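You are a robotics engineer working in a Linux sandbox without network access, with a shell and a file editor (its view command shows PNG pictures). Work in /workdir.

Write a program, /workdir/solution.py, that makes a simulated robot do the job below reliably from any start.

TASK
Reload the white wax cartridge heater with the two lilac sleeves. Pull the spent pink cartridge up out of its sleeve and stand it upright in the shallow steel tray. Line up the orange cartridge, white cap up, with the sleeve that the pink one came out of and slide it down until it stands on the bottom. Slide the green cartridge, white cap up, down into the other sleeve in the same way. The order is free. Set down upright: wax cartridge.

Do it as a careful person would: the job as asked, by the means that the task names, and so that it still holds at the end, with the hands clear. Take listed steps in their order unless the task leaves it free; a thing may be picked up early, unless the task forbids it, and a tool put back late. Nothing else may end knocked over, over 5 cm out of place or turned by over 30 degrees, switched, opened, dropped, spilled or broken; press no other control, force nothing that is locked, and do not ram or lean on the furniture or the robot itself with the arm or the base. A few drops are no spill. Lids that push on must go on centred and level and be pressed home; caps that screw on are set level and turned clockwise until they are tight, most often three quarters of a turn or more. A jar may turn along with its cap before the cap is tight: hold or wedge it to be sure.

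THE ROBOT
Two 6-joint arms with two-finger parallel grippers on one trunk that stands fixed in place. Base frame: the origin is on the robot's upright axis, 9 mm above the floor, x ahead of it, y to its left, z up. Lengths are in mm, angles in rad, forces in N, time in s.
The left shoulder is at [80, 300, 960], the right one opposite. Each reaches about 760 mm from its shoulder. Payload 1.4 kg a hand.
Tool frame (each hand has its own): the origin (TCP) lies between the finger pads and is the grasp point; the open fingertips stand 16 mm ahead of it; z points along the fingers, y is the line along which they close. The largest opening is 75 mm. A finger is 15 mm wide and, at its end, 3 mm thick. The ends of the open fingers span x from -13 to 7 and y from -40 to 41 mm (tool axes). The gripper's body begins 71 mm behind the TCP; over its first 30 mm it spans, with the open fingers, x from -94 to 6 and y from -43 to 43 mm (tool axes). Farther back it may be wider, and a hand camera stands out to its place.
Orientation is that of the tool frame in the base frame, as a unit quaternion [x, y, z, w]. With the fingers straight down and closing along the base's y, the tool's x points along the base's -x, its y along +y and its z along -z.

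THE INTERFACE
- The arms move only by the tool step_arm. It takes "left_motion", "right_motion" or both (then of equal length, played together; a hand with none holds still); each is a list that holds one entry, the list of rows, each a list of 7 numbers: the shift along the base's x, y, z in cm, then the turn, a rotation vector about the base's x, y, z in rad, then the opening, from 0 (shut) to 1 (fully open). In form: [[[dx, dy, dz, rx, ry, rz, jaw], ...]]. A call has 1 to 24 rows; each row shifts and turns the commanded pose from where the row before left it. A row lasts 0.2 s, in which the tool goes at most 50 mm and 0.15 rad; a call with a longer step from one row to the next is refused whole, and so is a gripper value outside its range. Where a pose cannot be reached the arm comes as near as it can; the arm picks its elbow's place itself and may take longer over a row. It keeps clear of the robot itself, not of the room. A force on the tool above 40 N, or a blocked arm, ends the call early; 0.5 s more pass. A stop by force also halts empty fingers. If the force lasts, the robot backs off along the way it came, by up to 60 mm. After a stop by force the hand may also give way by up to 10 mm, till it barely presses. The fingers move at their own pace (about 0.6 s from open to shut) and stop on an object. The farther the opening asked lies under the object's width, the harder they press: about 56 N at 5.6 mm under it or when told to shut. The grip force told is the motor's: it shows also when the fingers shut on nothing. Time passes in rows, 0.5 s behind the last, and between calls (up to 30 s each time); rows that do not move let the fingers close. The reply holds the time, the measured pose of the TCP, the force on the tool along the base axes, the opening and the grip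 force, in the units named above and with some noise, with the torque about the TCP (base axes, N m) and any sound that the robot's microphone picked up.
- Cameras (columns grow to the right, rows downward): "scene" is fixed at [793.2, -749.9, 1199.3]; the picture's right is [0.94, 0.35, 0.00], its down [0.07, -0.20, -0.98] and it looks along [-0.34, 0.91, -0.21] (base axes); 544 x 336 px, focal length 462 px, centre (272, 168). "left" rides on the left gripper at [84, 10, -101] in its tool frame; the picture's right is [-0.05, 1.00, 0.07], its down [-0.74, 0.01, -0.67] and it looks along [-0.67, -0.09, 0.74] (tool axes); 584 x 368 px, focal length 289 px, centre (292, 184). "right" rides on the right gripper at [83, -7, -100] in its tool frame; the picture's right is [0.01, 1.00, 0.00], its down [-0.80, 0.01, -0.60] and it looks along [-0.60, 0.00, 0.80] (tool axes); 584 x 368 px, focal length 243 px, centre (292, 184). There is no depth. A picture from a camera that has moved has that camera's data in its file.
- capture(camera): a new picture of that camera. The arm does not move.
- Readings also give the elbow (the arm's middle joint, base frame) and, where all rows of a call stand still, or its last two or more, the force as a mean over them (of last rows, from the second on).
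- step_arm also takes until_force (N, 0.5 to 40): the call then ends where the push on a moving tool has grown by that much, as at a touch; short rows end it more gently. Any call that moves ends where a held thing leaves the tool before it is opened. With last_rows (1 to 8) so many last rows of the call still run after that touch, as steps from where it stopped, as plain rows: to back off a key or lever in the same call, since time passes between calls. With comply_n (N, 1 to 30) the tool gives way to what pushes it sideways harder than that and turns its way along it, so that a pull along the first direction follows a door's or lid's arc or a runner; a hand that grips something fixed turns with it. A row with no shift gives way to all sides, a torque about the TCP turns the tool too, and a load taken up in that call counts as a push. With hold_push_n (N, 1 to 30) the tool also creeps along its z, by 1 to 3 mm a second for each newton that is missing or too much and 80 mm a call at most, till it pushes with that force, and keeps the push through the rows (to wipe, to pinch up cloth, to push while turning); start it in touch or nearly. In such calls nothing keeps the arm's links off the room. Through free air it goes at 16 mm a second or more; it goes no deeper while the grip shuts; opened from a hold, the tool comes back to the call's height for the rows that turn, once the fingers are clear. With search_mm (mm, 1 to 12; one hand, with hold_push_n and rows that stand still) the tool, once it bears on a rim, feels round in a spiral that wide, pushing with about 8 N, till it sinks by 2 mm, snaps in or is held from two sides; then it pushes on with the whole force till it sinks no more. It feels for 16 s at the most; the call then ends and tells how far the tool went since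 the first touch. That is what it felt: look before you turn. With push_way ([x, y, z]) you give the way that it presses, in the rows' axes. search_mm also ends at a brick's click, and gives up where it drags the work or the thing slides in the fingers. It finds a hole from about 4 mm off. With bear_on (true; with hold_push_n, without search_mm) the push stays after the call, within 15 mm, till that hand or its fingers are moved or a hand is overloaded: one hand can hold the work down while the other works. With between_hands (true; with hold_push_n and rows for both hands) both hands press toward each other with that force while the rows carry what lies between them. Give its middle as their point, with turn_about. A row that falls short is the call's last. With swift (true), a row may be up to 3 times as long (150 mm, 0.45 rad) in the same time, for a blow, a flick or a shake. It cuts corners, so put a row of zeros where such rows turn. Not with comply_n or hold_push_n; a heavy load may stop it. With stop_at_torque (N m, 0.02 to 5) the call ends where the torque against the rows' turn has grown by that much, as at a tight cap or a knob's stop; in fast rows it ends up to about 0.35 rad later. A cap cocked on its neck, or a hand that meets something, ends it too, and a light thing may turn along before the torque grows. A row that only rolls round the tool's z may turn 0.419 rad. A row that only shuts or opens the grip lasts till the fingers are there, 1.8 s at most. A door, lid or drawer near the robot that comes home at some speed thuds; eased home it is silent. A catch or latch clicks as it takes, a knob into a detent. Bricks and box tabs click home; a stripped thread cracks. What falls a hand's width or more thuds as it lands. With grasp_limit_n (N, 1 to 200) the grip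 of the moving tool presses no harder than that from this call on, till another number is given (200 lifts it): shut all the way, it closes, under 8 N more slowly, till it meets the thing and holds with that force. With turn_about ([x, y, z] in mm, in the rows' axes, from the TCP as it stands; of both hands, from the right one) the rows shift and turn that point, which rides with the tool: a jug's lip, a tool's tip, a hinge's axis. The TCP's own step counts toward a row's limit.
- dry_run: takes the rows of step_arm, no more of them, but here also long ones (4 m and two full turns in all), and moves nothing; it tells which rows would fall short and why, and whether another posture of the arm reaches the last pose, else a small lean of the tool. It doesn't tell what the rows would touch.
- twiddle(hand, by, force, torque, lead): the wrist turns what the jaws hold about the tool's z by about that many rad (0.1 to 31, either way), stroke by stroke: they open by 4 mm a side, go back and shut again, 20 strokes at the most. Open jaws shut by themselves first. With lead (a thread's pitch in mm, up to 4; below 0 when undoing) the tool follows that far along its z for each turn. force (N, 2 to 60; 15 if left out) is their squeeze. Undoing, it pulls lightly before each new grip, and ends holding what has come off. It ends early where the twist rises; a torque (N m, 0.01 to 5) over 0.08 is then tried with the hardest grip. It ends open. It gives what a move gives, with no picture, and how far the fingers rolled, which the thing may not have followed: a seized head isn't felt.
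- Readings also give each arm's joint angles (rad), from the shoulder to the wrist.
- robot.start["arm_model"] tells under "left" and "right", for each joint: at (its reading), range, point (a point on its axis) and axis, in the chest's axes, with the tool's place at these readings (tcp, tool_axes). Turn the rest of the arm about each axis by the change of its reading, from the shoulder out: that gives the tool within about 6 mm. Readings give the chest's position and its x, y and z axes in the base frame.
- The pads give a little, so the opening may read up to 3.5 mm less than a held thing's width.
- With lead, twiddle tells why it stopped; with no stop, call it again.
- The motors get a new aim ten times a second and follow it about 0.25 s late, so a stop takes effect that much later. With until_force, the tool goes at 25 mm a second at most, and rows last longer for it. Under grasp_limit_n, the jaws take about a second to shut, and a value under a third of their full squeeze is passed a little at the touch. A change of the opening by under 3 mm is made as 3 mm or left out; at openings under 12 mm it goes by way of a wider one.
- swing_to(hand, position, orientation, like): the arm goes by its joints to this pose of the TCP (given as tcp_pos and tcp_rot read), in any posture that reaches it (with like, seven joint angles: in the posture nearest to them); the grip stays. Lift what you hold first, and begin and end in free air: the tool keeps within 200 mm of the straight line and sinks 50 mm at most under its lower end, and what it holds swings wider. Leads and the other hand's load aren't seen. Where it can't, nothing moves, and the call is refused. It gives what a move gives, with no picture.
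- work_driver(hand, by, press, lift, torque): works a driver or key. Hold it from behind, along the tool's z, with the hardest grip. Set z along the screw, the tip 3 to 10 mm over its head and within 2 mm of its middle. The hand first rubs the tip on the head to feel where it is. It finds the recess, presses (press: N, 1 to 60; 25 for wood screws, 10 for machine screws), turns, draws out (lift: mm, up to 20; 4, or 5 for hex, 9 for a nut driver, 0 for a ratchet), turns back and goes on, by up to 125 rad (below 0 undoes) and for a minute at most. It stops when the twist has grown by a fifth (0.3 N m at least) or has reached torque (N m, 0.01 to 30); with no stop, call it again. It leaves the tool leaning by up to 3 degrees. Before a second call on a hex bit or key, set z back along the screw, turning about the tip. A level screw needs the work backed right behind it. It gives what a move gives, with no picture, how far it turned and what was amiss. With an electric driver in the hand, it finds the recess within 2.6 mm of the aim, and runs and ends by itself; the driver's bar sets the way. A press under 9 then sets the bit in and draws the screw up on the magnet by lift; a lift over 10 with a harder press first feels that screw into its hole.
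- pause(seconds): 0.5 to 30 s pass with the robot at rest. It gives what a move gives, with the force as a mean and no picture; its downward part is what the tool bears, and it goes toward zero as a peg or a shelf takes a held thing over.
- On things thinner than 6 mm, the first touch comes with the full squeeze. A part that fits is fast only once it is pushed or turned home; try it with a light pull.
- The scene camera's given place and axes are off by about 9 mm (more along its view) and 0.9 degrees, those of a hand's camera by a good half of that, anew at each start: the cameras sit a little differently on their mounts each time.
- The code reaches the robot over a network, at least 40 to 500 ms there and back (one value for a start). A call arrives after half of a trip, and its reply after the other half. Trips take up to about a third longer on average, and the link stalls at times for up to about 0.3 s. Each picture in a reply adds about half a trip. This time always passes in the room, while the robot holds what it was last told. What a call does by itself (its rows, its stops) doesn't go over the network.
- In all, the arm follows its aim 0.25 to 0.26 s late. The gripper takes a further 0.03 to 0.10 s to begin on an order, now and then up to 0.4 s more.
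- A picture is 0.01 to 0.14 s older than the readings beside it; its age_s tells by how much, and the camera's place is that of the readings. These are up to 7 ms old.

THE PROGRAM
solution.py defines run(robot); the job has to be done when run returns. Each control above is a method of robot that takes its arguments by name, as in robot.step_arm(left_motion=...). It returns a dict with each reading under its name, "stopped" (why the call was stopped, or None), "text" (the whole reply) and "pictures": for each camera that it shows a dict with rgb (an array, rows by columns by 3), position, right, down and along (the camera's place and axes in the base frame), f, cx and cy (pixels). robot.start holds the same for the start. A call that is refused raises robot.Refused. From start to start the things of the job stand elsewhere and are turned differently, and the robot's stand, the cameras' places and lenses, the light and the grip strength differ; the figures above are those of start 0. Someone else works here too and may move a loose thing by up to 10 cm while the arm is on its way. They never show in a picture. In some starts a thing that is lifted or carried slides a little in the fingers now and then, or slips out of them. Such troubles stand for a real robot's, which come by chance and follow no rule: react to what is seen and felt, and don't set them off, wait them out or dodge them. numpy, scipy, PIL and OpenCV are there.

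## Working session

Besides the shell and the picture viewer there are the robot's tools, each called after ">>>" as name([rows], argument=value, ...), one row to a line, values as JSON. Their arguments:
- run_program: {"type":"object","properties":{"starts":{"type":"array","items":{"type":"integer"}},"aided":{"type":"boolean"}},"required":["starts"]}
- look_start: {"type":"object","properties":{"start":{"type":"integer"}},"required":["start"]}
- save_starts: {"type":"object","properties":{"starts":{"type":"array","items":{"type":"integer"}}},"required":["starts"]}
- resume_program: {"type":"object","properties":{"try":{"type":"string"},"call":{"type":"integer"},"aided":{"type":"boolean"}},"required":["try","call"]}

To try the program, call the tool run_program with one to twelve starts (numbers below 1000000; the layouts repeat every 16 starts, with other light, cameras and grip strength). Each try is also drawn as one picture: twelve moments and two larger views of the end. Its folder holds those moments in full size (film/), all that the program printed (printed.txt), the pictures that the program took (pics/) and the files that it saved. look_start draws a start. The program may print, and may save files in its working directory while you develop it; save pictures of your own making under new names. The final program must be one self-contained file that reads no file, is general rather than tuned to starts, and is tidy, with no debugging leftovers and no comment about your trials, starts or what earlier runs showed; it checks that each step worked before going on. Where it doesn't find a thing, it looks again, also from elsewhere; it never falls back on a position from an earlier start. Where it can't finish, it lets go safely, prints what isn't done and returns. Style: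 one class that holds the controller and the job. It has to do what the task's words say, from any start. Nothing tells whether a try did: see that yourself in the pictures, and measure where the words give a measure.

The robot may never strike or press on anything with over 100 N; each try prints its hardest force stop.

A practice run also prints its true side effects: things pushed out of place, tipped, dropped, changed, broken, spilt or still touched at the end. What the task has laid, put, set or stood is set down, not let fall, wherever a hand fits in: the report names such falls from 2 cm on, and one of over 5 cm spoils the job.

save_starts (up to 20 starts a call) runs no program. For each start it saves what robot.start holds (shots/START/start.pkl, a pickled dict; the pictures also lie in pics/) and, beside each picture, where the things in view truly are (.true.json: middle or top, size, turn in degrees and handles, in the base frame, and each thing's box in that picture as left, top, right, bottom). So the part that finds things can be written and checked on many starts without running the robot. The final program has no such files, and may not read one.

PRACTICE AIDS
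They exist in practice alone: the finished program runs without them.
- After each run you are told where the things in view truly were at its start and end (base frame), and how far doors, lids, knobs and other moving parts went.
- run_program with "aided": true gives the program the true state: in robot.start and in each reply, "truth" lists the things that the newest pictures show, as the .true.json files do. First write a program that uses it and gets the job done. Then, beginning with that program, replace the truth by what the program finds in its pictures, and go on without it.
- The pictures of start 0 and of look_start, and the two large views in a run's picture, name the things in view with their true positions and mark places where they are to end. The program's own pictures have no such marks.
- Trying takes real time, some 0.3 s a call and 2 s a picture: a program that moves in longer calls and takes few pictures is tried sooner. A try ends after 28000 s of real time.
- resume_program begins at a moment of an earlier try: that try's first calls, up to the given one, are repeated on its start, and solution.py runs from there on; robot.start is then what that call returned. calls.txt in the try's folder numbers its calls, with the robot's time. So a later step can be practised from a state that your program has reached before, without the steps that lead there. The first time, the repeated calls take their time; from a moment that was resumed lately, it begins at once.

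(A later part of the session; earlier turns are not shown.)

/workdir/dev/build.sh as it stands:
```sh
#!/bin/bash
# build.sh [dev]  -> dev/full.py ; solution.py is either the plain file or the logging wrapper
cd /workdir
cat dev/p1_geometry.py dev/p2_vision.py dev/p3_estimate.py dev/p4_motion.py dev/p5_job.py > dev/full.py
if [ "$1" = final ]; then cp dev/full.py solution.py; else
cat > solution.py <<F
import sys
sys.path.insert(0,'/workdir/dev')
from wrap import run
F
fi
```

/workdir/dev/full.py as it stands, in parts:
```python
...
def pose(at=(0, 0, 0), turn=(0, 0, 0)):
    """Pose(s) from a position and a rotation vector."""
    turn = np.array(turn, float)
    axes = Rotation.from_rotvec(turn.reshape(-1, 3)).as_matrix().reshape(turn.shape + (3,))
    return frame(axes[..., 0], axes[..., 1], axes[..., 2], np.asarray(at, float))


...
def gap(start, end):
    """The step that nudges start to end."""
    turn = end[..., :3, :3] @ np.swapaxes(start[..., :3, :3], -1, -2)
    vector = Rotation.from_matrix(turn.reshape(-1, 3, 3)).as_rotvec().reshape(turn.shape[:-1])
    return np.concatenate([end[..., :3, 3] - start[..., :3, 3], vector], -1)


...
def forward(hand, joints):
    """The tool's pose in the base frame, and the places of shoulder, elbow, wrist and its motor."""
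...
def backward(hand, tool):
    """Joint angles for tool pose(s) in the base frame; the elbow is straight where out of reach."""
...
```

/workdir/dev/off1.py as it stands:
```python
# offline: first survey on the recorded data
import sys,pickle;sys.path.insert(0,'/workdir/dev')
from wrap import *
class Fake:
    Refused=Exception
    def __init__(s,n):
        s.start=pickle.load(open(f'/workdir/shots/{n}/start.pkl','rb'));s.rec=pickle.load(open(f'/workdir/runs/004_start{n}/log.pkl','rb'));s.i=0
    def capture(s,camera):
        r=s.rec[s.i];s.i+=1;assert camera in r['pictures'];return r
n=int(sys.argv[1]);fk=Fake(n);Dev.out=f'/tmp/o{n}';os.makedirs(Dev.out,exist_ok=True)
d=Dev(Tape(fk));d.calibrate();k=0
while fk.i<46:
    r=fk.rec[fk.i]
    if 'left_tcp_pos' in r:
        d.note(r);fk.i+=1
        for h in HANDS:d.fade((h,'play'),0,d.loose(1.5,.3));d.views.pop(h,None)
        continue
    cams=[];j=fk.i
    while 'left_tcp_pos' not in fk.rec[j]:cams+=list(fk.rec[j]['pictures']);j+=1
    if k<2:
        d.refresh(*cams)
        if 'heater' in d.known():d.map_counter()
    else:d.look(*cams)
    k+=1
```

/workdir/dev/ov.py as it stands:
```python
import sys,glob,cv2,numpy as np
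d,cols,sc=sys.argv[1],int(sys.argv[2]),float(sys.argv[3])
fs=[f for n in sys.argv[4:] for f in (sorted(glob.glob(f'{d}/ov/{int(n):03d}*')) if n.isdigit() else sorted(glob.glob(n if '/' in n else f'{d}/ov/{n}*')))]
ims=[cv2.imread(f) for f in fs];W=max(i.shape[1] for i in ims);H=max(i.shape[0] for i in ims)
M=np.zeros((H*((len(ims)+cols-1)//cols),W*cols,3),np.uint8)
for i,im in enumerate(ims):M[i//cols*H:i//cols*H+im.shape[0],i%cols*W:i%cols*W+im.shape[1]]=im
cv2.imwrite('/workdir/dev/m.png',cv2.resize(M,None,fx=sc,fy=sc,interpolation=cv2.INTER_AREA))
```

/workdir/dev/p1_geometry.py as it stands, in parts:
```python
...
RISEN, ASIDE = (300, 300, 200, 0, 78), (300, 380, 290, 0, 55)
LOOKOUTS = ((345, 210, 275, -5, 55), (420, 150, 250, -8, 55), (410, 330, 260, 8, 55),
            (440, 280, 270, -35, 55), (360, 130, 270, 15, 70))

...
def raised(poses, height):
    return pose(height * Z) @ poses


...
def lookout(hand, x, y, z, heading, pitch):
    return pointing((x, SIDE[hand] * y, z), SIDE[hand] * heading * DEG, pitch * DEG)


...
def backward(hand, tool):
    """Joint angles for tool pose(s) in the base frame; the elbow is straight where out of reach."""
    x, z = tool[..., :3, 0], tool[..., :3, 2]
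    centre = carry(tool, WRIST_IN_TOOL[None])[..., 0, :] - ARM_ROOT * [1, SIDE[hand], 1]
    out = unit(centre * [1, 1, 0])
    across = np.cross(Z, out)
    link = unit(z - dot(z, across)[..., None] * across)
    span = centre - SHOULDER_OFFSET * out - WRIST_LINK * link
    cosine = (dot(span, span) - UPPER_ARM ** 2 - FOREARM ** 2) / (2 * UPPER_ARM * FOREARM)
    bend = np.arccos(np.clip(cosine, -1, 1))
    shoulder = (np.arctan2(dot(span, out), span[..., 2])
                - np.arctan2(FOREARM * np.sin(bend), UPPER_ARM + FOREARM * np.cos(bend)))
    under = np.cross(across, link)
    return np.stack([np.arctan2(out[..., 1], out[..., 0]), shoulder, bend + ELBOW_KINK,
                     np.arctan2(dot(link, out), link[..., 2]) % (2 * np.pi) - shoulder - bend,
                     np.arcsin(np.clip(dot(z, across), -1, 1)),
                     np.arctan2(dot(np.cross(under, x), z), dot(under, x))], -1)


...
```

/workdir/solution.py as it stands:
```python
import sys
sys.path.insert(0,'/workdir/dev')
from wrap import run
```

View /workdir/dev/m.png

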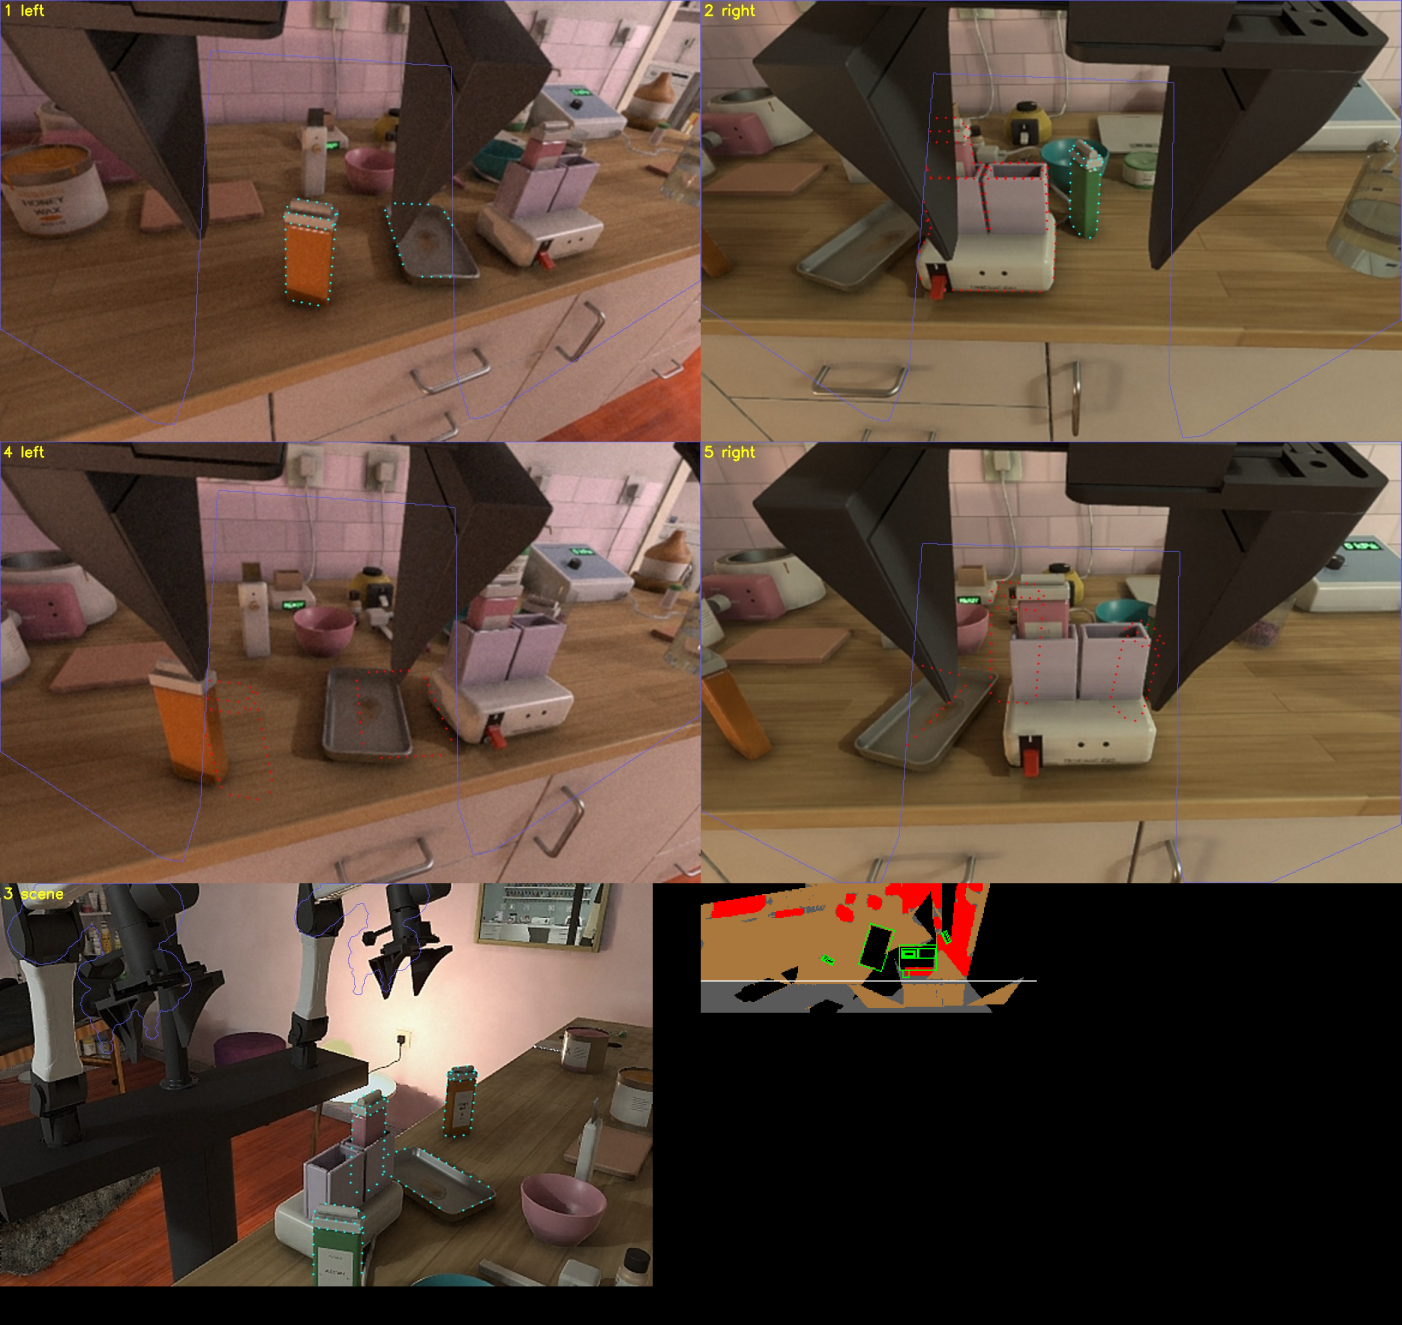

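```bash
cd /workdir && cat dev/kin.py; python3 - <<'E'
import sys,pickle;sys.path.insert(0,'/workdir/dev')
from full import *
np.set_printoptions(precision=3,suppress=True)
r=pickle.load(open('shots/5/start.pkl','rb'))
for r in [r,pickle.load(open('runs/004_start5/log.pkl','rb'))[1]]:
    h='left';T=pose(r[h+'_tcp_pos'],Rotation.from_quat(r[h+'_tcp_rot']).as_rotvec());q=backward(h,T);print(q,r[h+'_joint angles']);print(gap(T,forward(h,q)[0]))
E
```

```text
import numpy as np
from scipy.spatial.transform import Rotation as Ro
L1,L2,L3=264.,252.25,74.
WR=np.array([-44.,0,-166.3])
def tool_R(yaw,pitch,roll=0.):
    z=np.array([np.cos(yaw)*np.cos(pitch),np.sin(yaw)*np.cos(pitch),-np.sin(pitch)])
    y=np.array([-np.sin(yaw),np.cos(yaw),0]);x=np.cross(y,z)
    return np.stack([x,y,z],1)@Ro.from_rotvec([0,0,roll]).as_matrix()
def ik(h,p,R):
    s=1 if h=='left' else -1
    W=p+R@WR-np.array([60,300*s,960])
    a=np.arctan2(W[1],W[0]);e=np.array([np.cos(a),np.sin(a),0]);n=np.array([-np.sin(a),np.cos(a),0])
    z=R[:,2];ew=np.arctan2(z[2],z@e);q6=np.arcsin(np.clip(z@n,-1,1))
    r=W@e-20-L3*np.cos(ew);hh=W[2]-L3*np.sin(ew);D=np.hypot(r,hh)
    c=np.clip((D*D-L1*L1-L2*L2)/(2*L1*L2),-1,1);b=np.arccos(c)
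    eu=np.arctan2(hh,r)+np.arctan2(L2*np.sin(b),L1+L2*np.cos(b))
    q2=np.pi/2-eu;q4=b+.2402;q5=eu-b-.2402-ew
    d=e*np.cos(ew)+np.array([0,0,np.sin(ew)]);x0=np.cross(n,d)
    q7=np.arctan2(np.cross(x0,R[:,0])@z,x0@R[:,0])
    return D,np.array([a,q2,q4,q5,q6,q7])
def ok(h,p,R,Dm=505):
    D,q=ik(h,p,R)
    return D<Dm and abs(q[3])<1.48 and abs(q[4])<1.45 and abs(q[5])<2.0 and q[2]<3 and -1.5<q[1]<2
if __name__=='__main__':
    import json
    for s in range(16):
        T={}
        for c in ['scene','left','right']:
            for t in json.load(open(f'shots/{s}/pics/000_{c}.true.json'))['things']:
                if 'centre' in t:T[t['name']]=t
        r=T['rose wax cartridge'];p=np.array(r['centre']);p[2]=r['foot_top_z'][0]+74+8+100;yaw=np.radians(r['yaw']+90)
        def mp(h,p,yaw):
            o=[a for a in range(-10,91,2) if ok(h,p,tool_R(yaw,np.radians(a)))]
            return (o[0],o[-1]) if o else None
        p2=p+72*np.array([np.sin(yaw),-np.cos(yaw),0])
        t=np.array(T['kidney tray']['centre'])+[0,0,120]
        out=[s,'Lsl L',mp('left',p,yaw),'R',mp('right',p,yaw),'Rsl R',mp('right',p2,yaw),'tray R',mp('right',t,.5)]
        for n,h in [('honey','left'),('aloe','right')]:
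            c=T[n+' wax cartridge'];p=np.array(c['centre'])+[0,0,45]
            ys=[(c['yaw']+90*k+180)%360-180 for k in range(4)]
            out+=['|',n]+[f"{'NW'[k%2]}{y:.0f}:{mp(h,p,np.radians(y))}" for k,y in enumerate(ys) if mp(h,p,np.radians(y))]
        print(*out)
K=np.array([0,0,1.])
def fk(h,q,full=False):
    a,q2,q4,q5,q6,q7=q
    e=np.array([np.cos(a),np.sin(a),0]);n=np.cross(K,e)
    dr=lambda t:e*np.cos(t)+K*np.sin(t)
    eu=np.pi/2-q2;ev=eu+.2402-q4;ew=ev-.2402-q5
    B=np.array([60,300 if h=='left' else -300,960.]);S=B+20*e;E=S+L1*dr(eu);J=E+L2*dr(ev);d=dr(ew);W=J+L3*d
    z=np.cos(q6)*d+np.sin(q6)*n;x0=np.cross(n,d);x=np.cos(q7)*x0+np.sin(q7)*np.cross(z,x0)
    R=np.stack([x,np.cross(z,x),z],1)
    if full:return W-R@WR,R,np.array([B,S,E,J,W,W]),np.array([K,n,n,n,-x0,z])
    return W-R@WR,R
[0.005 0.464 1.629 1.283 0.006 0.007] [-0.003, 0.466, 0.0, 1.627, 1.044, 1.578, -0.005]
[-56.005  -0.252  17.028  -0.001   0.24    0.   ]
[-0.12   0.148  1.164  1.719 -0.013  0.042] [0.12, 0.15, 0.0, 1.162, 1.48, 1.559, -0.044]
[-58.046   7.007  -2.904   0.029   0.238  -0.   ]
```

```bash
cd /workdir && sed -i 's/% (2 \* np.pi) - shoulder - bend,/% (2 * np.pi) - shoulder - bend - ELBOW_KINK,/' dev/p1_geometry.py && dev/build.sh && python3 - <<'E'
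import sys,pickle;sys.path.insert(0,'/workdir/dev')
from full import *
np.set_printoptions(precision=2,suppress=True)
for s in (RISEN,ASIDE,*LOOKOUTS):print(s,backward('left',raised(lookout('left',*s),860)))
E
python3 dev/off1.py 5; cat /tmp/o5/dbg.txt; python3 dev/ov.py /tmp/o5 2 0.6 1 2 4 5 3 map
```

```text
(300, 300, 200, 0, 78) [ 0.   -0.1   1.58  1.45  0.    0.  ]
(300, 380, 290, 0, 55) [ 0.42 -0.23  1.37  1.43 -0.23  0.35]
(345, 210, 275, -5, 55) [-0.36 -0.12  1.37  1.31  0.15 -0.22]
(420, 150, 250, -8, 55) [-0.44  0.18  1.17  1.21  0.17 -0.25]
(410, 330, 260, 8, 55) [ 0.07  0.03  1.3   1.21  0.04 -0.05]
(440, 280, 270, -35, 55) [ 0.04  0.25  0.97  1.41 -0.36  0.56]
(360, 130, 270, 15, 70) [-0.55  0.45  0.6   1.85  0.25 -0.78]
  3 t=0   look 1l: 
  3 t=0   look 2r: 
  3 t=0   look 3s: 
  3 t=0 find heater () {} True [595.3 -209.3 0.0] 1.9s
  3 t=0 find tray () {} True [621.2 -37.6 0.0] 0.6s
  3 t=0 find pink () {} True [595.2 -173.3 57.9] 1.4s
  3 t=0 find green () {} True [664.1 -327.1 -0.0] 1.3s
  3 t=0 find orange () {} True [570.8 159.9 0.0] 1.4s
  3 t=0   refr 1l: heater+m0.75c0.82n58s3 tray+m0.90c1.00n16s0 pink+m0.82c1.00n15s1 orange+m0.81c1.00n40s11
  3 t=0   refr 2r: heater+m0.79c1.00n66s9 tray+m0.90c1.00n19s1 green+m0.81c0.67n31s2
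  3 t=0   refr 3s: heater+m0.73c0.85n79s2 tray+m0.90c0.94n21s0 pink+m0.86c1.00n20s0 green+m0.83c1.00n28s6 orange+m0.83c1.00n27s8
  3 t=0   err pink[-5 0 2]y-0t1/0 orange[-4 -1 1]y1t0/0 green[-4 0 1]y-0t0/0 heater[-5 -1 2]y-0t0/0 tray[-5 -1 2]y-0t0/0 stand [-6.1 -1.6]
  5 t=0   look 4l: heater+m0.77c0.83n59s2 tray+m0.90c1.00n28s1 green+m0.74c0.50n11s0 orange+m0.86c1.00n35s4
  5 t=0   look 5r: heater+m0.78c1.00n84s2 tray+m0.90c0.97n27s0 pink+m0.77c1.00n26s1 orange+m0.85c1.00n21s2
  5 t=0   err pink[-5 -0 1]y-0t0/0 orange[-5 -1 1]y-0t0/0 green[-5 0 1]y-0t0/0 heater[-5 -0 1]y-0t0/0 tray[-5 -0 1]y-0t0/0
  5 t=0   refr 3s: 
  5 t=0   refr 4l: heater+m0.77c0.83n59s2 tray+m0.90c1.00n28s1 green+m0.74c0.50n11s0 orange+m0.86c1.00n35s4
  5 t=0   refr 5r: heater+m0.78c1.00n84s2 tray+m0.90c0.97n27s0 pink+m0.77c1.00n26s1 orange+m0.85c1.00n21s2
  5 t=0   err pink[-5 -0 1]y-0t0/0 orange[-5 -1 1]y-0t0/0 green[-5 0 1]y-0t0/0 heater[-5 -0 1]y-0t0/0 tray[-5 -0 1]y-0t0/0 stand [-6.1 -1.3]
  6 t=0   look 6l: heater+m0.74c0.82n49s2 tray+m0.90c1.00n27s0 orange+m0.87c1.00n46s2
  6 t=0   err pink[-5 -1 2]y-0t0/0 orange[-4 -1 1]y-0t0/0 green[-5 -0 1]y-0t0/0 heater[-5 -1 1]y0t0/0 tray[-5 -1 1]y-0t0/0
  8 t=0   look 7l: heater+m0.72c0.80n52s5 tray+m0.89c0.98n29s0 pink+m0.84c1.00n16s2 orange+m0.81c0.97n60s2
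  8 t=0   look 8r: heater+m0.66c0.96n91s3 pink+m0.84c1.00n27s4 green+m0.86c1.00n47s2
  8 t=0   err pink[-5 -1 1]y-0t0/0 orange[-4 -1 1]y-0t0/0 green[-4 -1 1]y0t0/0 heater[-5 -1 1]y0t0/0 tray[-5 -0 1]y-0t0/0
 10 t=0   look 9l: heater+m0.69c0.79n47s1 tray+m0.85c1.00n32s0 pink+m0.75c1.00n17s1 orange+m0.82c1.00n63s2
 10 t=0   look 10r: heater+m0.71c0.67n66s2 pink+m0.79c1.00n22s1 green+m0.84c1.00n43s2
 10 t=0   err pink[-5 -1 2]y-0t0/0 orange[-3 -1 1]y-0t0/0 green[-5 -1 1]y0t0/0 heater[-5 -2 2]y-0t0/0 tray[-5 -1 1]y-0t0/0
 12 t=0   look 11l: heater+m0.72c0.79n54s1 tray+m0.75c0.50n33s0 pink+m0.82c1.00n16s1 orange+m0.85c1.00n53s3
 12 t=0   look 12r: heater-m0.57c0.38n55s2 pink+m0.82c1.00n24s1 green+m0.83c1.00n33s0
 12 t=0   err pink[-5 -2 2]y-0t0/0 orange[-3 -1 2]y-0t0/0 green[-5 -2 2]y0t0/0 heater[-6 -2 2]y-0t0/0 tray[-5 -1 2]y-0t0/0
 14 t=0   look 13l: heater+m0.70c0.78n53s1 tray+m0.79c0.50n38s0 pink+m0.82c1.00n19s3 orange+m0.81c1.00n64s1
 14 t=0   look 14r: heater+m0.66c0.50n24s2 green+m0.79c1.00n39s5
 14 t=0   err pink[-6 -2 2]y-0t0/0 orange[-3 -2 2]y-0t0/0 green[-5 -2 2]y0t0/0 heater[-6 -3 2]y-0t0/0 tray[-6 -1 2]y-0t0/0
 15 t=0   look 15l: heater+m0.76c0.79n50s1 tray+m0.90c1.00n28s0 pink+m0.85c1.00n16s2 orange+m0.87c1.00n34s0
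 15 t=0   err pink[-6 -2 2]y-0t0/0 orange[-3 -2 2]y-0t0/0 green[-5 -1 2]y0t0/0 heater[-6 -3 2]y-0t0/0 tray[-5 -1 2]y-0t0/0
 16 t=0   look 16r: heater+m0.77c1.00n83s3 tray+m0.89c0.98n24s0 pink+m0.78c1.00n37s1 green+m0.82c0.85n30s4
 16 t=0   err pink[-6 -2 3]y-0t0/0 orange[-4 -2 2]y-0t0/0 green[-5 -2 2]y0t0/0 heater[-6 -2 2]y-0t0/0 tray[-6 -1 2]y-0t0/0
 17 t=0   look 17r: heater+m0.74c1.00n96s2 tray+m0.88c0.93n16s0 pink+m0.84c1.00n42s0 green+m0.77c1.00n25s2
 17 t=0   err pink[-6 -2 2]y-0t0/0 orange[-4 -2 2]y-0t0/0 green[-5 -3 2]y0t0/0 heater[-6 -2 2]y-0t0/0 tray[-6 -1 2]y-0t0/0
 19 t=0   look 18r: heater+m0.78c0.86n62s1 pink+m0.85c1.00n45s0 green+m0.85c0.60n14s1
 19 t=0   look 19l: heater+m0.73c0.73n71s2 pink+m0.74c0.91n21s1
 19 t=0   err pink[-6 -2 2]y-0t0/0 orange[-4 -2 2]y-0t0/0 green[-5 -3 2]y0t0/0 heater[-6 -1 2]y-0t0/0 tray[-6 -1 2]y-0t0/0
 20 t=0   look 20r: heater+m0.72c1.00n47s2 pink+m0.88c1.00n55s1
 20 t=0   err pink[-6 -2 2]y-0t0/0 orange[-4 -2 2]y-0t0/0 green[-5 -3 2]y0t0/0 heater[-6 -2 2]y-1t0/0 tray[-6 -1 2]y-0t0/0
 23 t=0   look 21r: heater+m0.77c1.00n77s2 pink+m0.84c1.00n38s1 green+m0.81c1.00n17s0
 23 t=0   look 22l: heater+m0.71c0.63n71s8 tray+m0.87c1.00n18s1 pink+m0.71c1.00n21s3 green+m0.79c0.67n18s7
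 23 t=0   look 23s: heater+m0.78c0.89n66s1 tray+m0.90c0.95n21s0 pink+m0.86c1.00n20s1 green+m0.81c1.00n28s2 orange+m0.82c1.00n27s2
 23 t=0   err pink[-6 -3 3]y-1t0/0 orange[-4 -2 2]y-0t0/0 green[-6 -4 2]y0t0/0 heater[-6 -3 3]y-1t0/0 tray[-6 -2 3]y-0t0/0
```

View /workdir/dev/m.png

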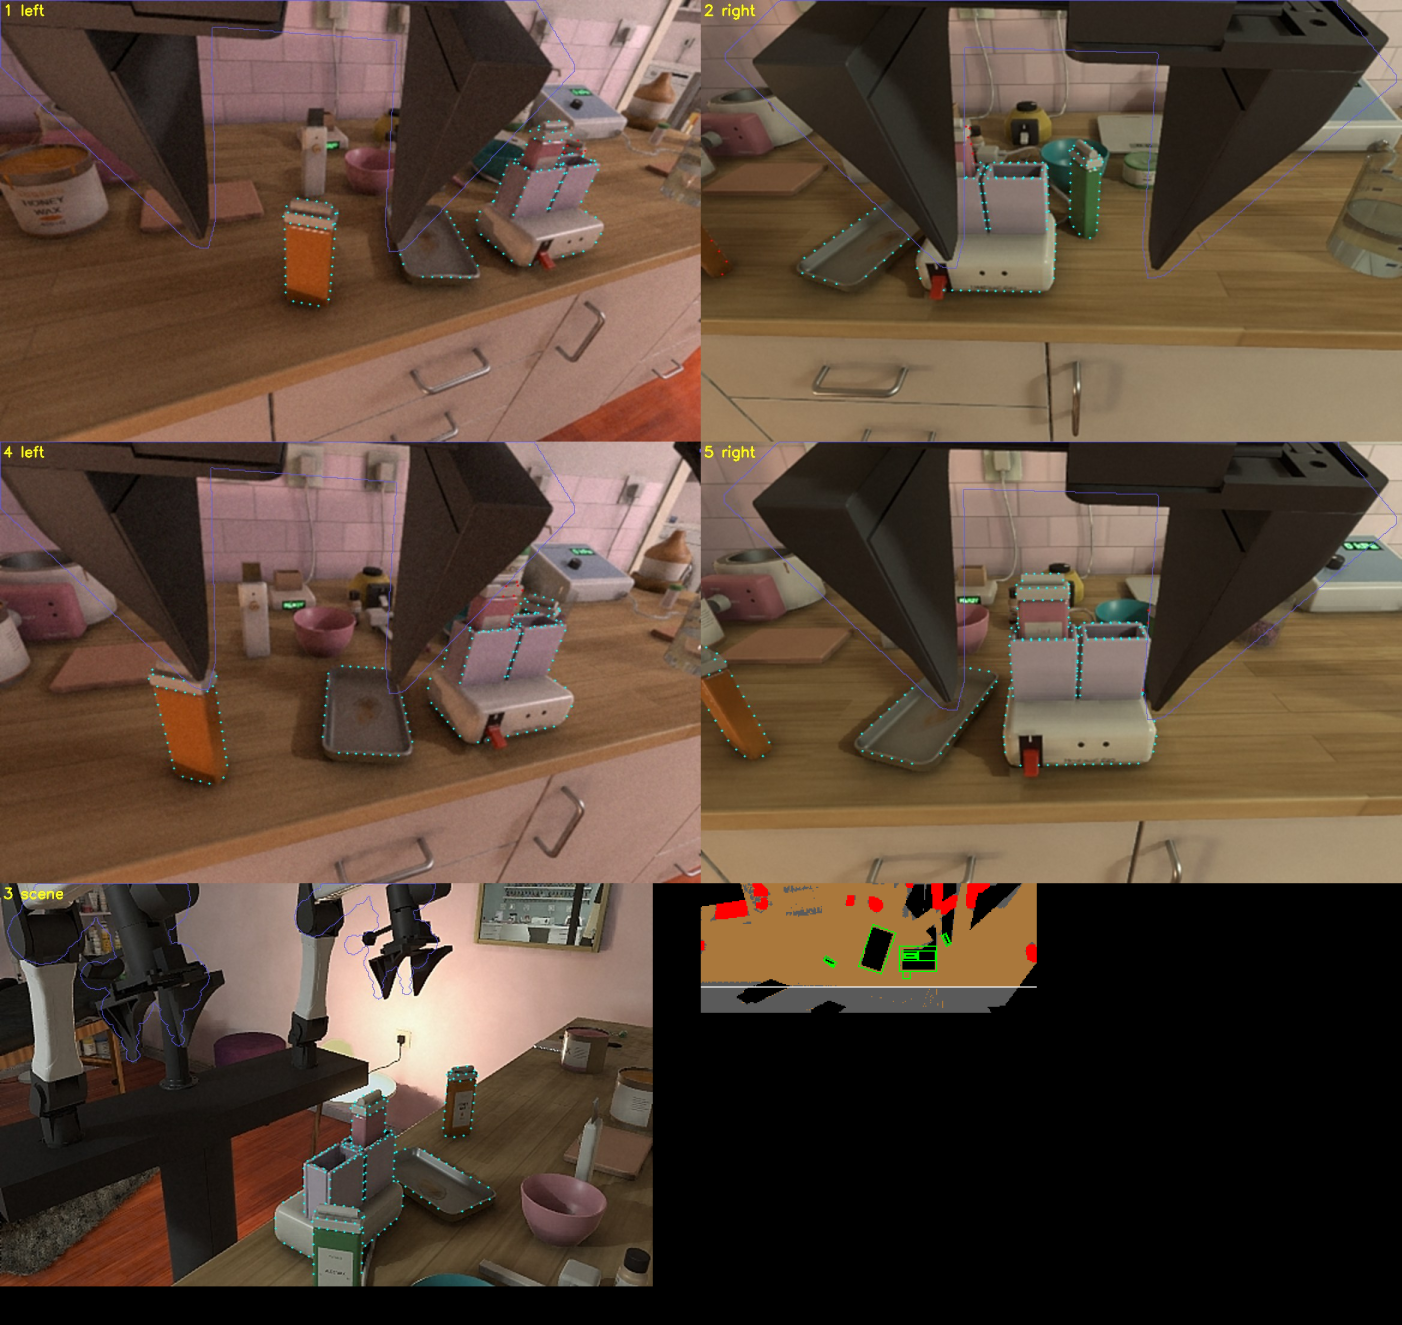

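```bash
cd /workdir && sed -i 's/(360, 130, 270, 15, 70))/(400, 130, 260, 10, 45))/' dev/p1_geometry.py && dev/build.sh
```

```text
(no output)
```

>>> run_program(starts=[5], aided=true)

```text
start 5: the program ran to its end; ended at 249 s after 192 calls; force stops 0; side effects: aloe cartridge is still touched; picture: runs/006_start5/film.png
truly, at the start (base frame, mm): rose wax cartridge middle [615.0, -109.0, 985.0], turned -84.0 degrees; kidney tray top [627.0, 29.0, 863.0], turned -12.0 degrees; honey wax cartridge middle [555.0, 220.0, 927.0], turned 64.0 degrees; left cartridge sleeve top [615.0, -109.0, 918.0], turned -84.0 degrees; aloe wax cartridge middle [699.0, -254.0, 927.0], turned 31.0 degrees; wax cartridge heater switch middle [535.0, -104.0, 885.0], turned to -0.0 degrees (shut 0.0, open 50.0); wax cartridge heater middle [604.0, -146.0, 926.0], turned -84.0 degrees; kidney tray middle [627.0, 29.0, 870.0], turned -12.0 degrees; silicone practice pad middle [782.0, 345.0, 867.0], turned -84.0 degrees; wax cartridge heater cord middle [779.0, -178.0, 880.0]; top tool drawer middle [666.0, 41.0, 705.0], slid to 0.0 (shut 0.0, open 336.0); ultrasonic skin scrubber middle [799.0, 166.0, 937.0], turned -84.0 degrees; honey wax tin middle [776.0, 526.0, 904.0], turned -84.0 degrees; teal mask bowl middle [832.0, -228.0, 893.0], turned 34.0 degrees
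truly, at the end (base frame, mm): rose wax cartridge middle [629.0, 31.0, 931.0], turned -72.0 degrees; kidney tray top [627.0, 29.0, 863.0], turned -12.0 degrees; honey wax cartridge middle [555.0, 220.0, 927.0], turned 64.0 degrees; left cartridge sleeve top [617.0, -109.0, 919.0], turned -84.0 degrees; aloe wax cartridge middle [629.0, -177.0, 985.0], turned -84.0 degrees; right cartridge sleeve top [625.0, -180.0, 919.0], turned -84.0 degrees; wax cartridge heater middle [606.0, -146.0, 927.0], turned -84.0 degrees; wax cartridge heater cord middle [779.0, -178.0, 880.0]; teal mask bowl middle [832.0, -228.0, 893.0], turned 34.0 degrees; kidney tray middle [627.0, 29.0, 870.0], turned -12.0 degrees; mask brush middle [864.0, -124.0, 866.0], turned 6.0 degrees; mask spatula middle [860.0, -74.0, 866.0], turned 6.0 degrees; wax cartridge heater plug middle [878.0, -58.0, 881.0], turned 7.0 degrees; ultrasonic skin scrubber power button middle [787.0, 165.0, 952.0], slid to -0.0 (shut 0.0, open 4.0); pink mask bowl middle [810.0, 55.0, 890.0], turned 41.0 degrees; open clay mask pot middle [865.0, -350.0, 880.0], turned -84.0 degrees
truly, parts that move: wax cartridge heater switch turns from 0 (shut) to 50 (open) degrees: -0 at the start, -0 to -0 on the way, -0 at the end; top tool drawer slides from 0 (shut) to 336 (open) mm: 0 at the start, 0 to 0 on the way, 0 at the end; ultrasonic skin scrubber power button slides from 0 (shut) to 4 (open) mm: -0 at the start, -0 to -0 on the way, -0 at the end; vortex mixer switch turns from 0 (shut) to 50 (open) degrees: -0 at the start, -0 to -0 on the way, -0 at the end; bench scale tare button slides from 0 (shut) to 2 (open) mm: -0 at the start, -0 to -0 on the way, -0 at the end
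Setback: the green cartridge doesn't go all the way down.
```

```bash
cd /workdir && grep -v -e look -e refr runs/006_start5/dbg.txt | awk '/PLAN pink/,/PLAN green/' | cut -c1-150 | head -60; echo ...; tail -32 runs/006_start5/dbg.txt | cut -c1-170; grep PLAN runs/006_start5/dbg.txt
```

```text
 12 t=25 PLAN pink right w 50.0 pitch 25 from [591 -173 159] -0 to tray [618 -37 104] 12 cost 0.43 2.1s
 12 t=25  route left clear [163 113 113] via [414 144 230 396 104 142 395 102 137]
 13 t=31   play l 8 at [394.5 100.7 135.1] off [-1.1 -0.2 -2.2] [0.2 0.6 -0.1] F [1 -0 1] o 75.0 0.1  
 13 t=31 PICK
 13 t=31  route right clear [119 42 42] via [445 -159 242 489 -164 210 524 -173 191]
 14 t=34   play r 10 at [522.9 -168.8 192.0] off [-0.4 2.6 0.7] [0.1 -0.1 0.3] F [-0 1 2] o 67.0 0.0  
 15 t=34   err pink[-9 0 2]y0t0/0 orange[-8 -2 2]y0t0/0 green[-8 0 2]y0t0/0 heater[-8 -0 2]y0t0/0 tray[-9 0 2]y-0t0/0
 16 t=36   play r 3 at [545.9 -174.3 179.3] off [-0.3 -1.5 -1.3] [-0.0 0.2 0.0] F [-7 -3 -3] o 67.0 0.0  
 17 t=37   play r 2 at [546.5 -171.9 180.6] off [0.3 0.8 -0.1] [-0.2 0.0 0.0] F [-5 -3 -1] o 67.0 0.0  
 18 t=37   err pink[-9 1 2]y0t0/0 orange[-9 -1 2]y0t0/0 green[-7 1 2]y1t0/0 heater[-8 1 2]y-0t0/0 tray[-9 1 2]y-0t0/0
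 19 t=40   play r 5 at [592.3 -171.8 163.2] off [1.4 0.3 3.6] [0.4 -0.7 -0.3] F [-5 -2 -2] o 67.0 0.1  
 20 t=41   play r 2 at [591.7 -172.6 160.5] off [0.4 0.1 1.3] [-0.0 0.1 0.1] F [5 3 3] o 67.0 0.1  
 21 t=42   play r 2 at [590.5 -173.8 156.5] off [-0.7 -1.1 -2.8] [-0.2 0.3 0.0] F [4 2 2] o 67.0 0.1  
 22 t=43   play r 2 at [591.0 -172.7 157.9] off [-0.2 0.1 -1.3] [-0.1 0.1 -0.1] F [2 0 -0] o 67.0 0.0  
 23 t=43   err pink[-9 1 2]y0t0/0 orange[-9 -1 2]y0t0/0 green[-8 0 2]y1t0/0 heater[-8 0 2]y-0t0/0 tray[-9 0 2]y-0t0/0
 24 t=45   play r 2 at [591.4 -172.4 157.4] off [0.3 0.3 -1.9] [-0.1 0.2 0.0] F [1 2 -0] o 67.0 0.0  
 25 t=46   play r 2 at [591.1 -172.9 156.1] off [0.0 -0.2 -3.2] [-0.0 0.2 0.1] F [5 3 2] o 67.0 0.0  
 26 t=47   play r 2 at [590.4 -172.0 157.4] off [-0.7 0.7 -1.9] [-0.1 0.5 -0.1] F [-5 -3 -4] o 67.0 0.0  
 27 t=48   play r 2 at [591.4 -172.8 160.0] off [0.3 -0.1 0.8] [0.2 -0.2 -0.1] F [6 3 1] o 67.0 0.0  
 28 t=50   play r 3 at [590.9 -172.9 159.2] off [-0.5 -0.0 -0.8] [-0.1 -0.2 -0.0] F [6 3 -0] o 49.6 41.1  
 29 t=54   play r 15 at [588.0 -175.5 250.9] off [-2.6 -2.5 -4.7] [-0.2 1.6 0.3] F [-6 -3 -6] o 49.6 40.5  
 29 t=54 PUT
 31 t=54   err pink[-8 -2 2]y0t1/1 orange[-9 -1 2]y0t0/0 green[-8 1 2]y1t0/0 heater[-8 0 2]y-0t0/0 tray[-9 0 2]y-0t0/0
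 31 t=54  route right clear [15 15 22] via [603 -140 311 607 -21 237 618 -37 145]
 32 t=60   play r 20 at [616.6 -35.1 147.2] off [-0.8 0.8 1.6] [-0.3 -0.5 -0.1] F [6 4 2] o 49.6 40.3  
 32 t=60 LINE_UP 32.0
 35 t=60   err pink[-9 1 2]y-0t1/1 orange[-9 -0 2]y-0t0/0 green[-8 1 2]y0t0/0 tray[-9 1 2]y-0t0/0 heater[-8 0 2]y0t0/0
 36 t=62   play r 3 at [616.8 -37.2 132.6] off [-1.1 -0.3 -2.9] [-0.3 0.9 0.2] F [2 3 -0] o 49.6 40.6  
 37 t=64   play r 2 at [618.7 -36.2 132.6] off [0.8 0.7 -2.7] [0.1 -0.1 0.0] F [4 3 0] o 49.6 40.4  
 38 t=65   play r 2 at [617.1 -37.4 131.0] off [-0.8 -0.5 -4.4] [-0.2 0.6 0.0] F [-2 -1 -4] o 49.6 40.2  
 39 t=66   play r 2 at [619.9 -36.1 138.7] off [2.1 0.8 3.4] [0.3 -0.6 -0.1] F [-2 -2 -4] o 49.6 40.7  
 42 t=66   err pink[-8 -0 3]y0t1/1 orange[-9 -0 2]y0t0/0 green[-8 1 2]y0t0/0 tray[-9 1 2]y-0t0/0 heater[-8 0 2]y0t0/0
 43 t=68   play r 2 at [616.1 -37.8 130.8] off [-1.7 -0.8 -4.6] [-0.1 0.5 0.0] F [10 8 1] o 49.6 41.1  
 44 t=70   play r 2 at [617.3 -36.9 136.9] off [-0.5 0.1 1.6] [-0.0 -0.0 -0.1] F [-3 -1 -2] o 49.6 40.2  
 45 t=71   play r 2 at [617.7 -37.2 137.4] off [-0.1 -0.3 2.2] [0.1 -0.1 -0.0] F [-4 -2 -1] o 49.6 40.4  
 46 t=72   play r 2 at [619.0 -36.6 139.4] off [1.3 0.3 4.1] [0.5 -0.6 0.1] F [3 3 2] o 49.6 40.6  
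 49 t=72   err pink[-8 0 3]y-0t0/0 orange[-9 -0 2]y0t0/0 green[-7 1 2]y0t0/0 tray[-9 1 2]y-0t0/0 heater[-8 0 2]y0t0/0
 50 t=75   play r 2 at [616.9 -36.6 130.2] off [-0.9 0.2 -5.0] [-0.2 0.4 0.1] F [-1 -1 -1] o 49.6 40.9  
 51 t=76   play r 2 at [617.7 -37.4 138.7] off [-0.1 -0.6 3.5] [-0.0 0.1 -0.0] F [-8 -6 -5] o 49.6 40.5  
 52 t=77   play r 2 at [617.9 -35.9 134.5] off [0.1 1.0 -0.6] [0.0 -0.1 -0.1] F [-5 -3 -2] o 49.6 40.5  
 53 t=78   play r 2 at [617.3 -37.8 133.9] off [-0.4 -1.0 -1.2] [-0.2 0.3 0.0] F [1 2 -0] o 49.6 40.6  
 56 t=78   err pink[-8 -0 2]y-0t0/0 orange[-9 -0 2]y0t0/0 green[-7 1 2]y0t0/0 tray[-9 1 2]y-0t0/0 heater[-8 0 2]y0t0/0
 57 t=81   play r 6 at [618.4 -36.3 119.7] off [0.6 0.5 6.1] [0.2 -0.5 0.2] F [-1 2 1] o 49.6 41.1  
 57 t=81 LINE_UP 10
 60 t=81   err pink[-8 0 2]y0t0/0 orange[-9 1 2]y0t0/0 green[-7 1 2]y-0t0/0 tray[-9 1 2]y-0t0/0 heater[-8 0 2]y0t0/0
 61 t=84   play r 3 at [617.5 -36.7 113.7] off [-0.3 0.1 0.6] [0.1 -0.2 -0.0] F [-0 1 1] o 49.6 40.4  
 64 t=84   err pink[-8 1 3]y-0t0/0 orange[-8 1 2]y0t0/0 green[-7 1 2]y-0t0/0 tray[-8 1 2]y-0t0/0 heater[-8 0 2]y0t0/0
 65 t=87   play r 6 at [619.0 -36.2 103.4] off [1.1 0.3 2.9] [0.4 -0.5 -0.1] F [-1 -0 0] o 49.6 40.7  
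 67 t=87   err pink[-10 1 1]y-0t1/1 orange[-9 1 2]y0t0/0 green[-7 1 2]y-0t0/0 tray[-8 1 2]y-0t0/0 heater[-8 -0 2]y0t0/0
 67 t=87 LET_GO right 66.0
 68 t=90   play r 3 at [620.7 -35.2 105.9] off [1.9 0.9 2.5] [0.3 -0.8 -0.2] F [1 -0 1] o 65.7 0.0  
 69 t=92   play r 9 at [555.6 -49.8 134.7] off [1.8 -1.0 -2.4] [-0.2 -0.3 0.3] F [6 4 1] o 65.7 0.1  
 69 t=92 SURVEY
 69 t=92  route left clear [82 82 193] via [376 132 182 359 183 241 345 210 275]
 70 t=95   play l 10 at [346.4 209.6 276.7] off [1.0 0.3 1.3] [-0.1 0.2 0.3] F [0 -1 1] o 75.0 0.0  
 70 t=95  route right clear [38 38 250] via [530 -46 180 378 -180 248 345 -210 275]
 71 t=99   play r 15 at [343.7 -209.1 283.3] off [-1.3 0.8 8.2] [0.2 -0.7 -0.2] F [-3 0 -4] o 74.7 0.1  
 74 t=99   err pink[-8 1 3]y-0t0/0 orange[-9 1 3]y1t0/0 green[-7 1 2]y-0t0/0 heater[-8 1 3]y0t0/0 tray[-9 2 3]y-0t0/0
 74 t=99   err pink[-8 1 3]y-0t0/0 orange[-9 1 3]y1t0/0 green[-7 1 2]y-0t0/0 heater[-8 1 3]y0t0/0 tray[-9 2 3]y-0t0/0 stand [-6.3 -2.6]
 74 t=99 PLAN green right w 23.0 pitch 25 from [660 -327 101] 25 to None [560 -425 101] -45 cost 3.21 1.7s
...
167 t=220   err pink[-9 1 4]y0t1/0 orange[-9 1 3]y1t0/0 green[-10 2 34]y-1t1/2 heater[-9 1 3]y0t0/0 tray[-9 2 3]y-0t0/0
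168 t=223   play r 2 at [589.5 -247.3 250.6] off [-1.5 -1.3 8.5] [-0.2 -0.8 -0.2] F [-4 -1 -2] o 49.3 39.1  
169 t=224   play r 3 at [589.8 -245.9 246.4] off [-1.3 -0.2 4.2] [0.2 -0.7 0.0] F [-0 -1 1] o 49.3 39.2  
170 t=226   play r 2 at [592.4 -245.1 236.9] off [1.3 0.7 -5.2] [0.1 0.4 0.0] F [-6 -3 -4] o 49.3 39.1  
171 t=227   play r 2 at [591.0 -244.9 241.7] off [-0.1 0.9 -0.5] [0.0 0.4 0.1] F [2 -1 -1] o 49.3 39.2  
174 t=227   look 172r: green-m0.70c0.00n52s4
174 t=227   look 173l: heater+m0.68c0.85n58s0 pink+m0.80c0.50n15s0 green-m0.62c0.39n29s2
174 t=227   look 174s: heater+m0.79c0.79n71s0 tray+m0.78c0.55n18s0 pink+m0.82c1.00n26s0 green+m0.64c0.66n31s1 orange+m0.82c1.00n23s0
174 t=227   err pink[-9 1 4]y0t1/0 orange[-10 1 3]y1t0/0 green[-9 2 34]y-2t1/2 heater[-9 1 3]y0t0/0 tray[-9 2 3]y-0t0/0
175 t=229   play r 2 at [591.7 -245.2 235.6] off [1.7 0.1 -6.4] [0.2 0.8 -0.0] F [6 2 1] o 49.3 38.6  
176 t=230   play r 2 at [590.9 -244.6 239.6] off [0.9 0.5 -2.4] [-0.1 0.1 0.1] F [7 1 1] o 49.3 38.8  
177 t=232   play r 2 at [589.6 -244.3 242.9] off [-0.4 0.9 0.9] [0.0 -0.2 0.2] F [-1 -2 -4] o 49.3 38.9  
178 t=233   play r 2 at [589.4 -244.7 242.5] off [-0.6 0.5 0.5] [-0.0 -0.1 0.0] F [-4 -2 -4] o 49.3 39.3  
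179 t=236   play r 12 at [589.0 -245.7 204.5] off [-1.0 -0.4 2.6] [0.0 -0.4 -0.1] F [6 2 1] o 49.3 38.9  
179 t=236 LINE_UP 46.0
182 t=236   look 180r: heater+m0.74c0.50n29s1 green-m0.67c0.00n54s8
182 t=236   look 181l: heater+m0.70c0.83n53s0 pink+m0.79c0.50n15s0 green+m0.65c0.80n22s4
182 t=236   look 182s: heater+m0.79c0.79n70s0 tray+m0.77c0.52n18s0 pink+m0.81c1.00n26s0 green+m0.66c0.45n24s2 orange+m0.82c1.00n23s0
182 t=236   err pink[-9 1 4]y0t1/0 orange[-10 1 4]y1t0/0 green[-8 -2 37]y-1t2/1 heater[-9 1 4]y0t0/0 tray[-9 2 4]y-0t0/0
183 t=238   play r 2 at [588.5 -243.8 207.3] off [-0.6 -0.8 7.5] [0.4 -0.8 -0.0] F [-7 -2 -4] o 49.3 38.7  
184 t=240   play r 3 at [589.4 -242.8 201.8] off [0.4 0.3 2.0] [0.1 -0.4 0.0] F [5 0 2] o 49.3 39.5  
185 t=241   play r 2 at [589.5 -242.6 201.2] off [0.5 0.5 1.4] [0.0 -0.3 0.1] F [1 0 1] o 49.3 39.1  
186 t=242   play r 2 at [589.5 -242.9 200.3] off [0.6 0.2 0.5] [0.1 -0.2 0.0] F [-1 -1 1] o 49.3 38.6  
189 t=242   look 187r: heater+m0.72c0.50n33s1 green-m0.61c0.00n52s16
189 t=242   look 188l: heater+m0.69c0.83n54s1 pink+m0.80c0.50n15s0 green+m0.67c0.67n20s4
189 t=242   look 189s: heater+m0.79c0.81n69s0 tray+m0.79c0.53n18s0 pink+m0.82c1.00n26s0 green+m0.68c0.40n23s2 orange+m0.82c1.00n23s0
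189 t=242   err pink[-8 1 4]y0t1/0 orange[-10 1 4]y1t0/0 green[-7 -1 33]y-1t1/1 heater[-9 1 4]y0t0/0 tray[-9 2 4]y-0t0/0
190 t=248   play r 17 at [597.7 -241.6 184.6] off [8.7 0.8 30.8] [0.4 -5.0 -0.3] F [-2 -1 5] o 49.3 38.9  
192 t=248   look 191r: heater-m0.58c0.50n63s2 green-m0.49c0.00n49s4
192 t=248   look 192l: heater+m0.69c0.83n55s16 pink+m0.80c0.50n15s0 green+m0.64c0.50n15s2
192 t=248   err pink[-8 1 4]y0t1/0 orange[-10 1 4]y1t0/0 green[-5 -1 31]y1t5/2 heater[-10 2 3]y0t0/2 tray[-9 2 4]y-0t0/0
192 t=248 SETBACK in put the green cartridge doesn't go all the way down
 12 t=25 PLAN pink right w 50.0 pitch 25 from [591 -173 159] -0 to tray [618 -37 104] 12 cost 0.43 2.1s
 74 t=99 PLAN green right w 23.0 pitch 25 from [660 -327 101] 25 to None [560 -425 101] -45 cost 3.21 1.7s
132 t=174 PLAN green right w 50.0 pitch 25 from [561 -422 100] 39 to heater [592 -246 159] 0 cost 0.35 1.7s
```

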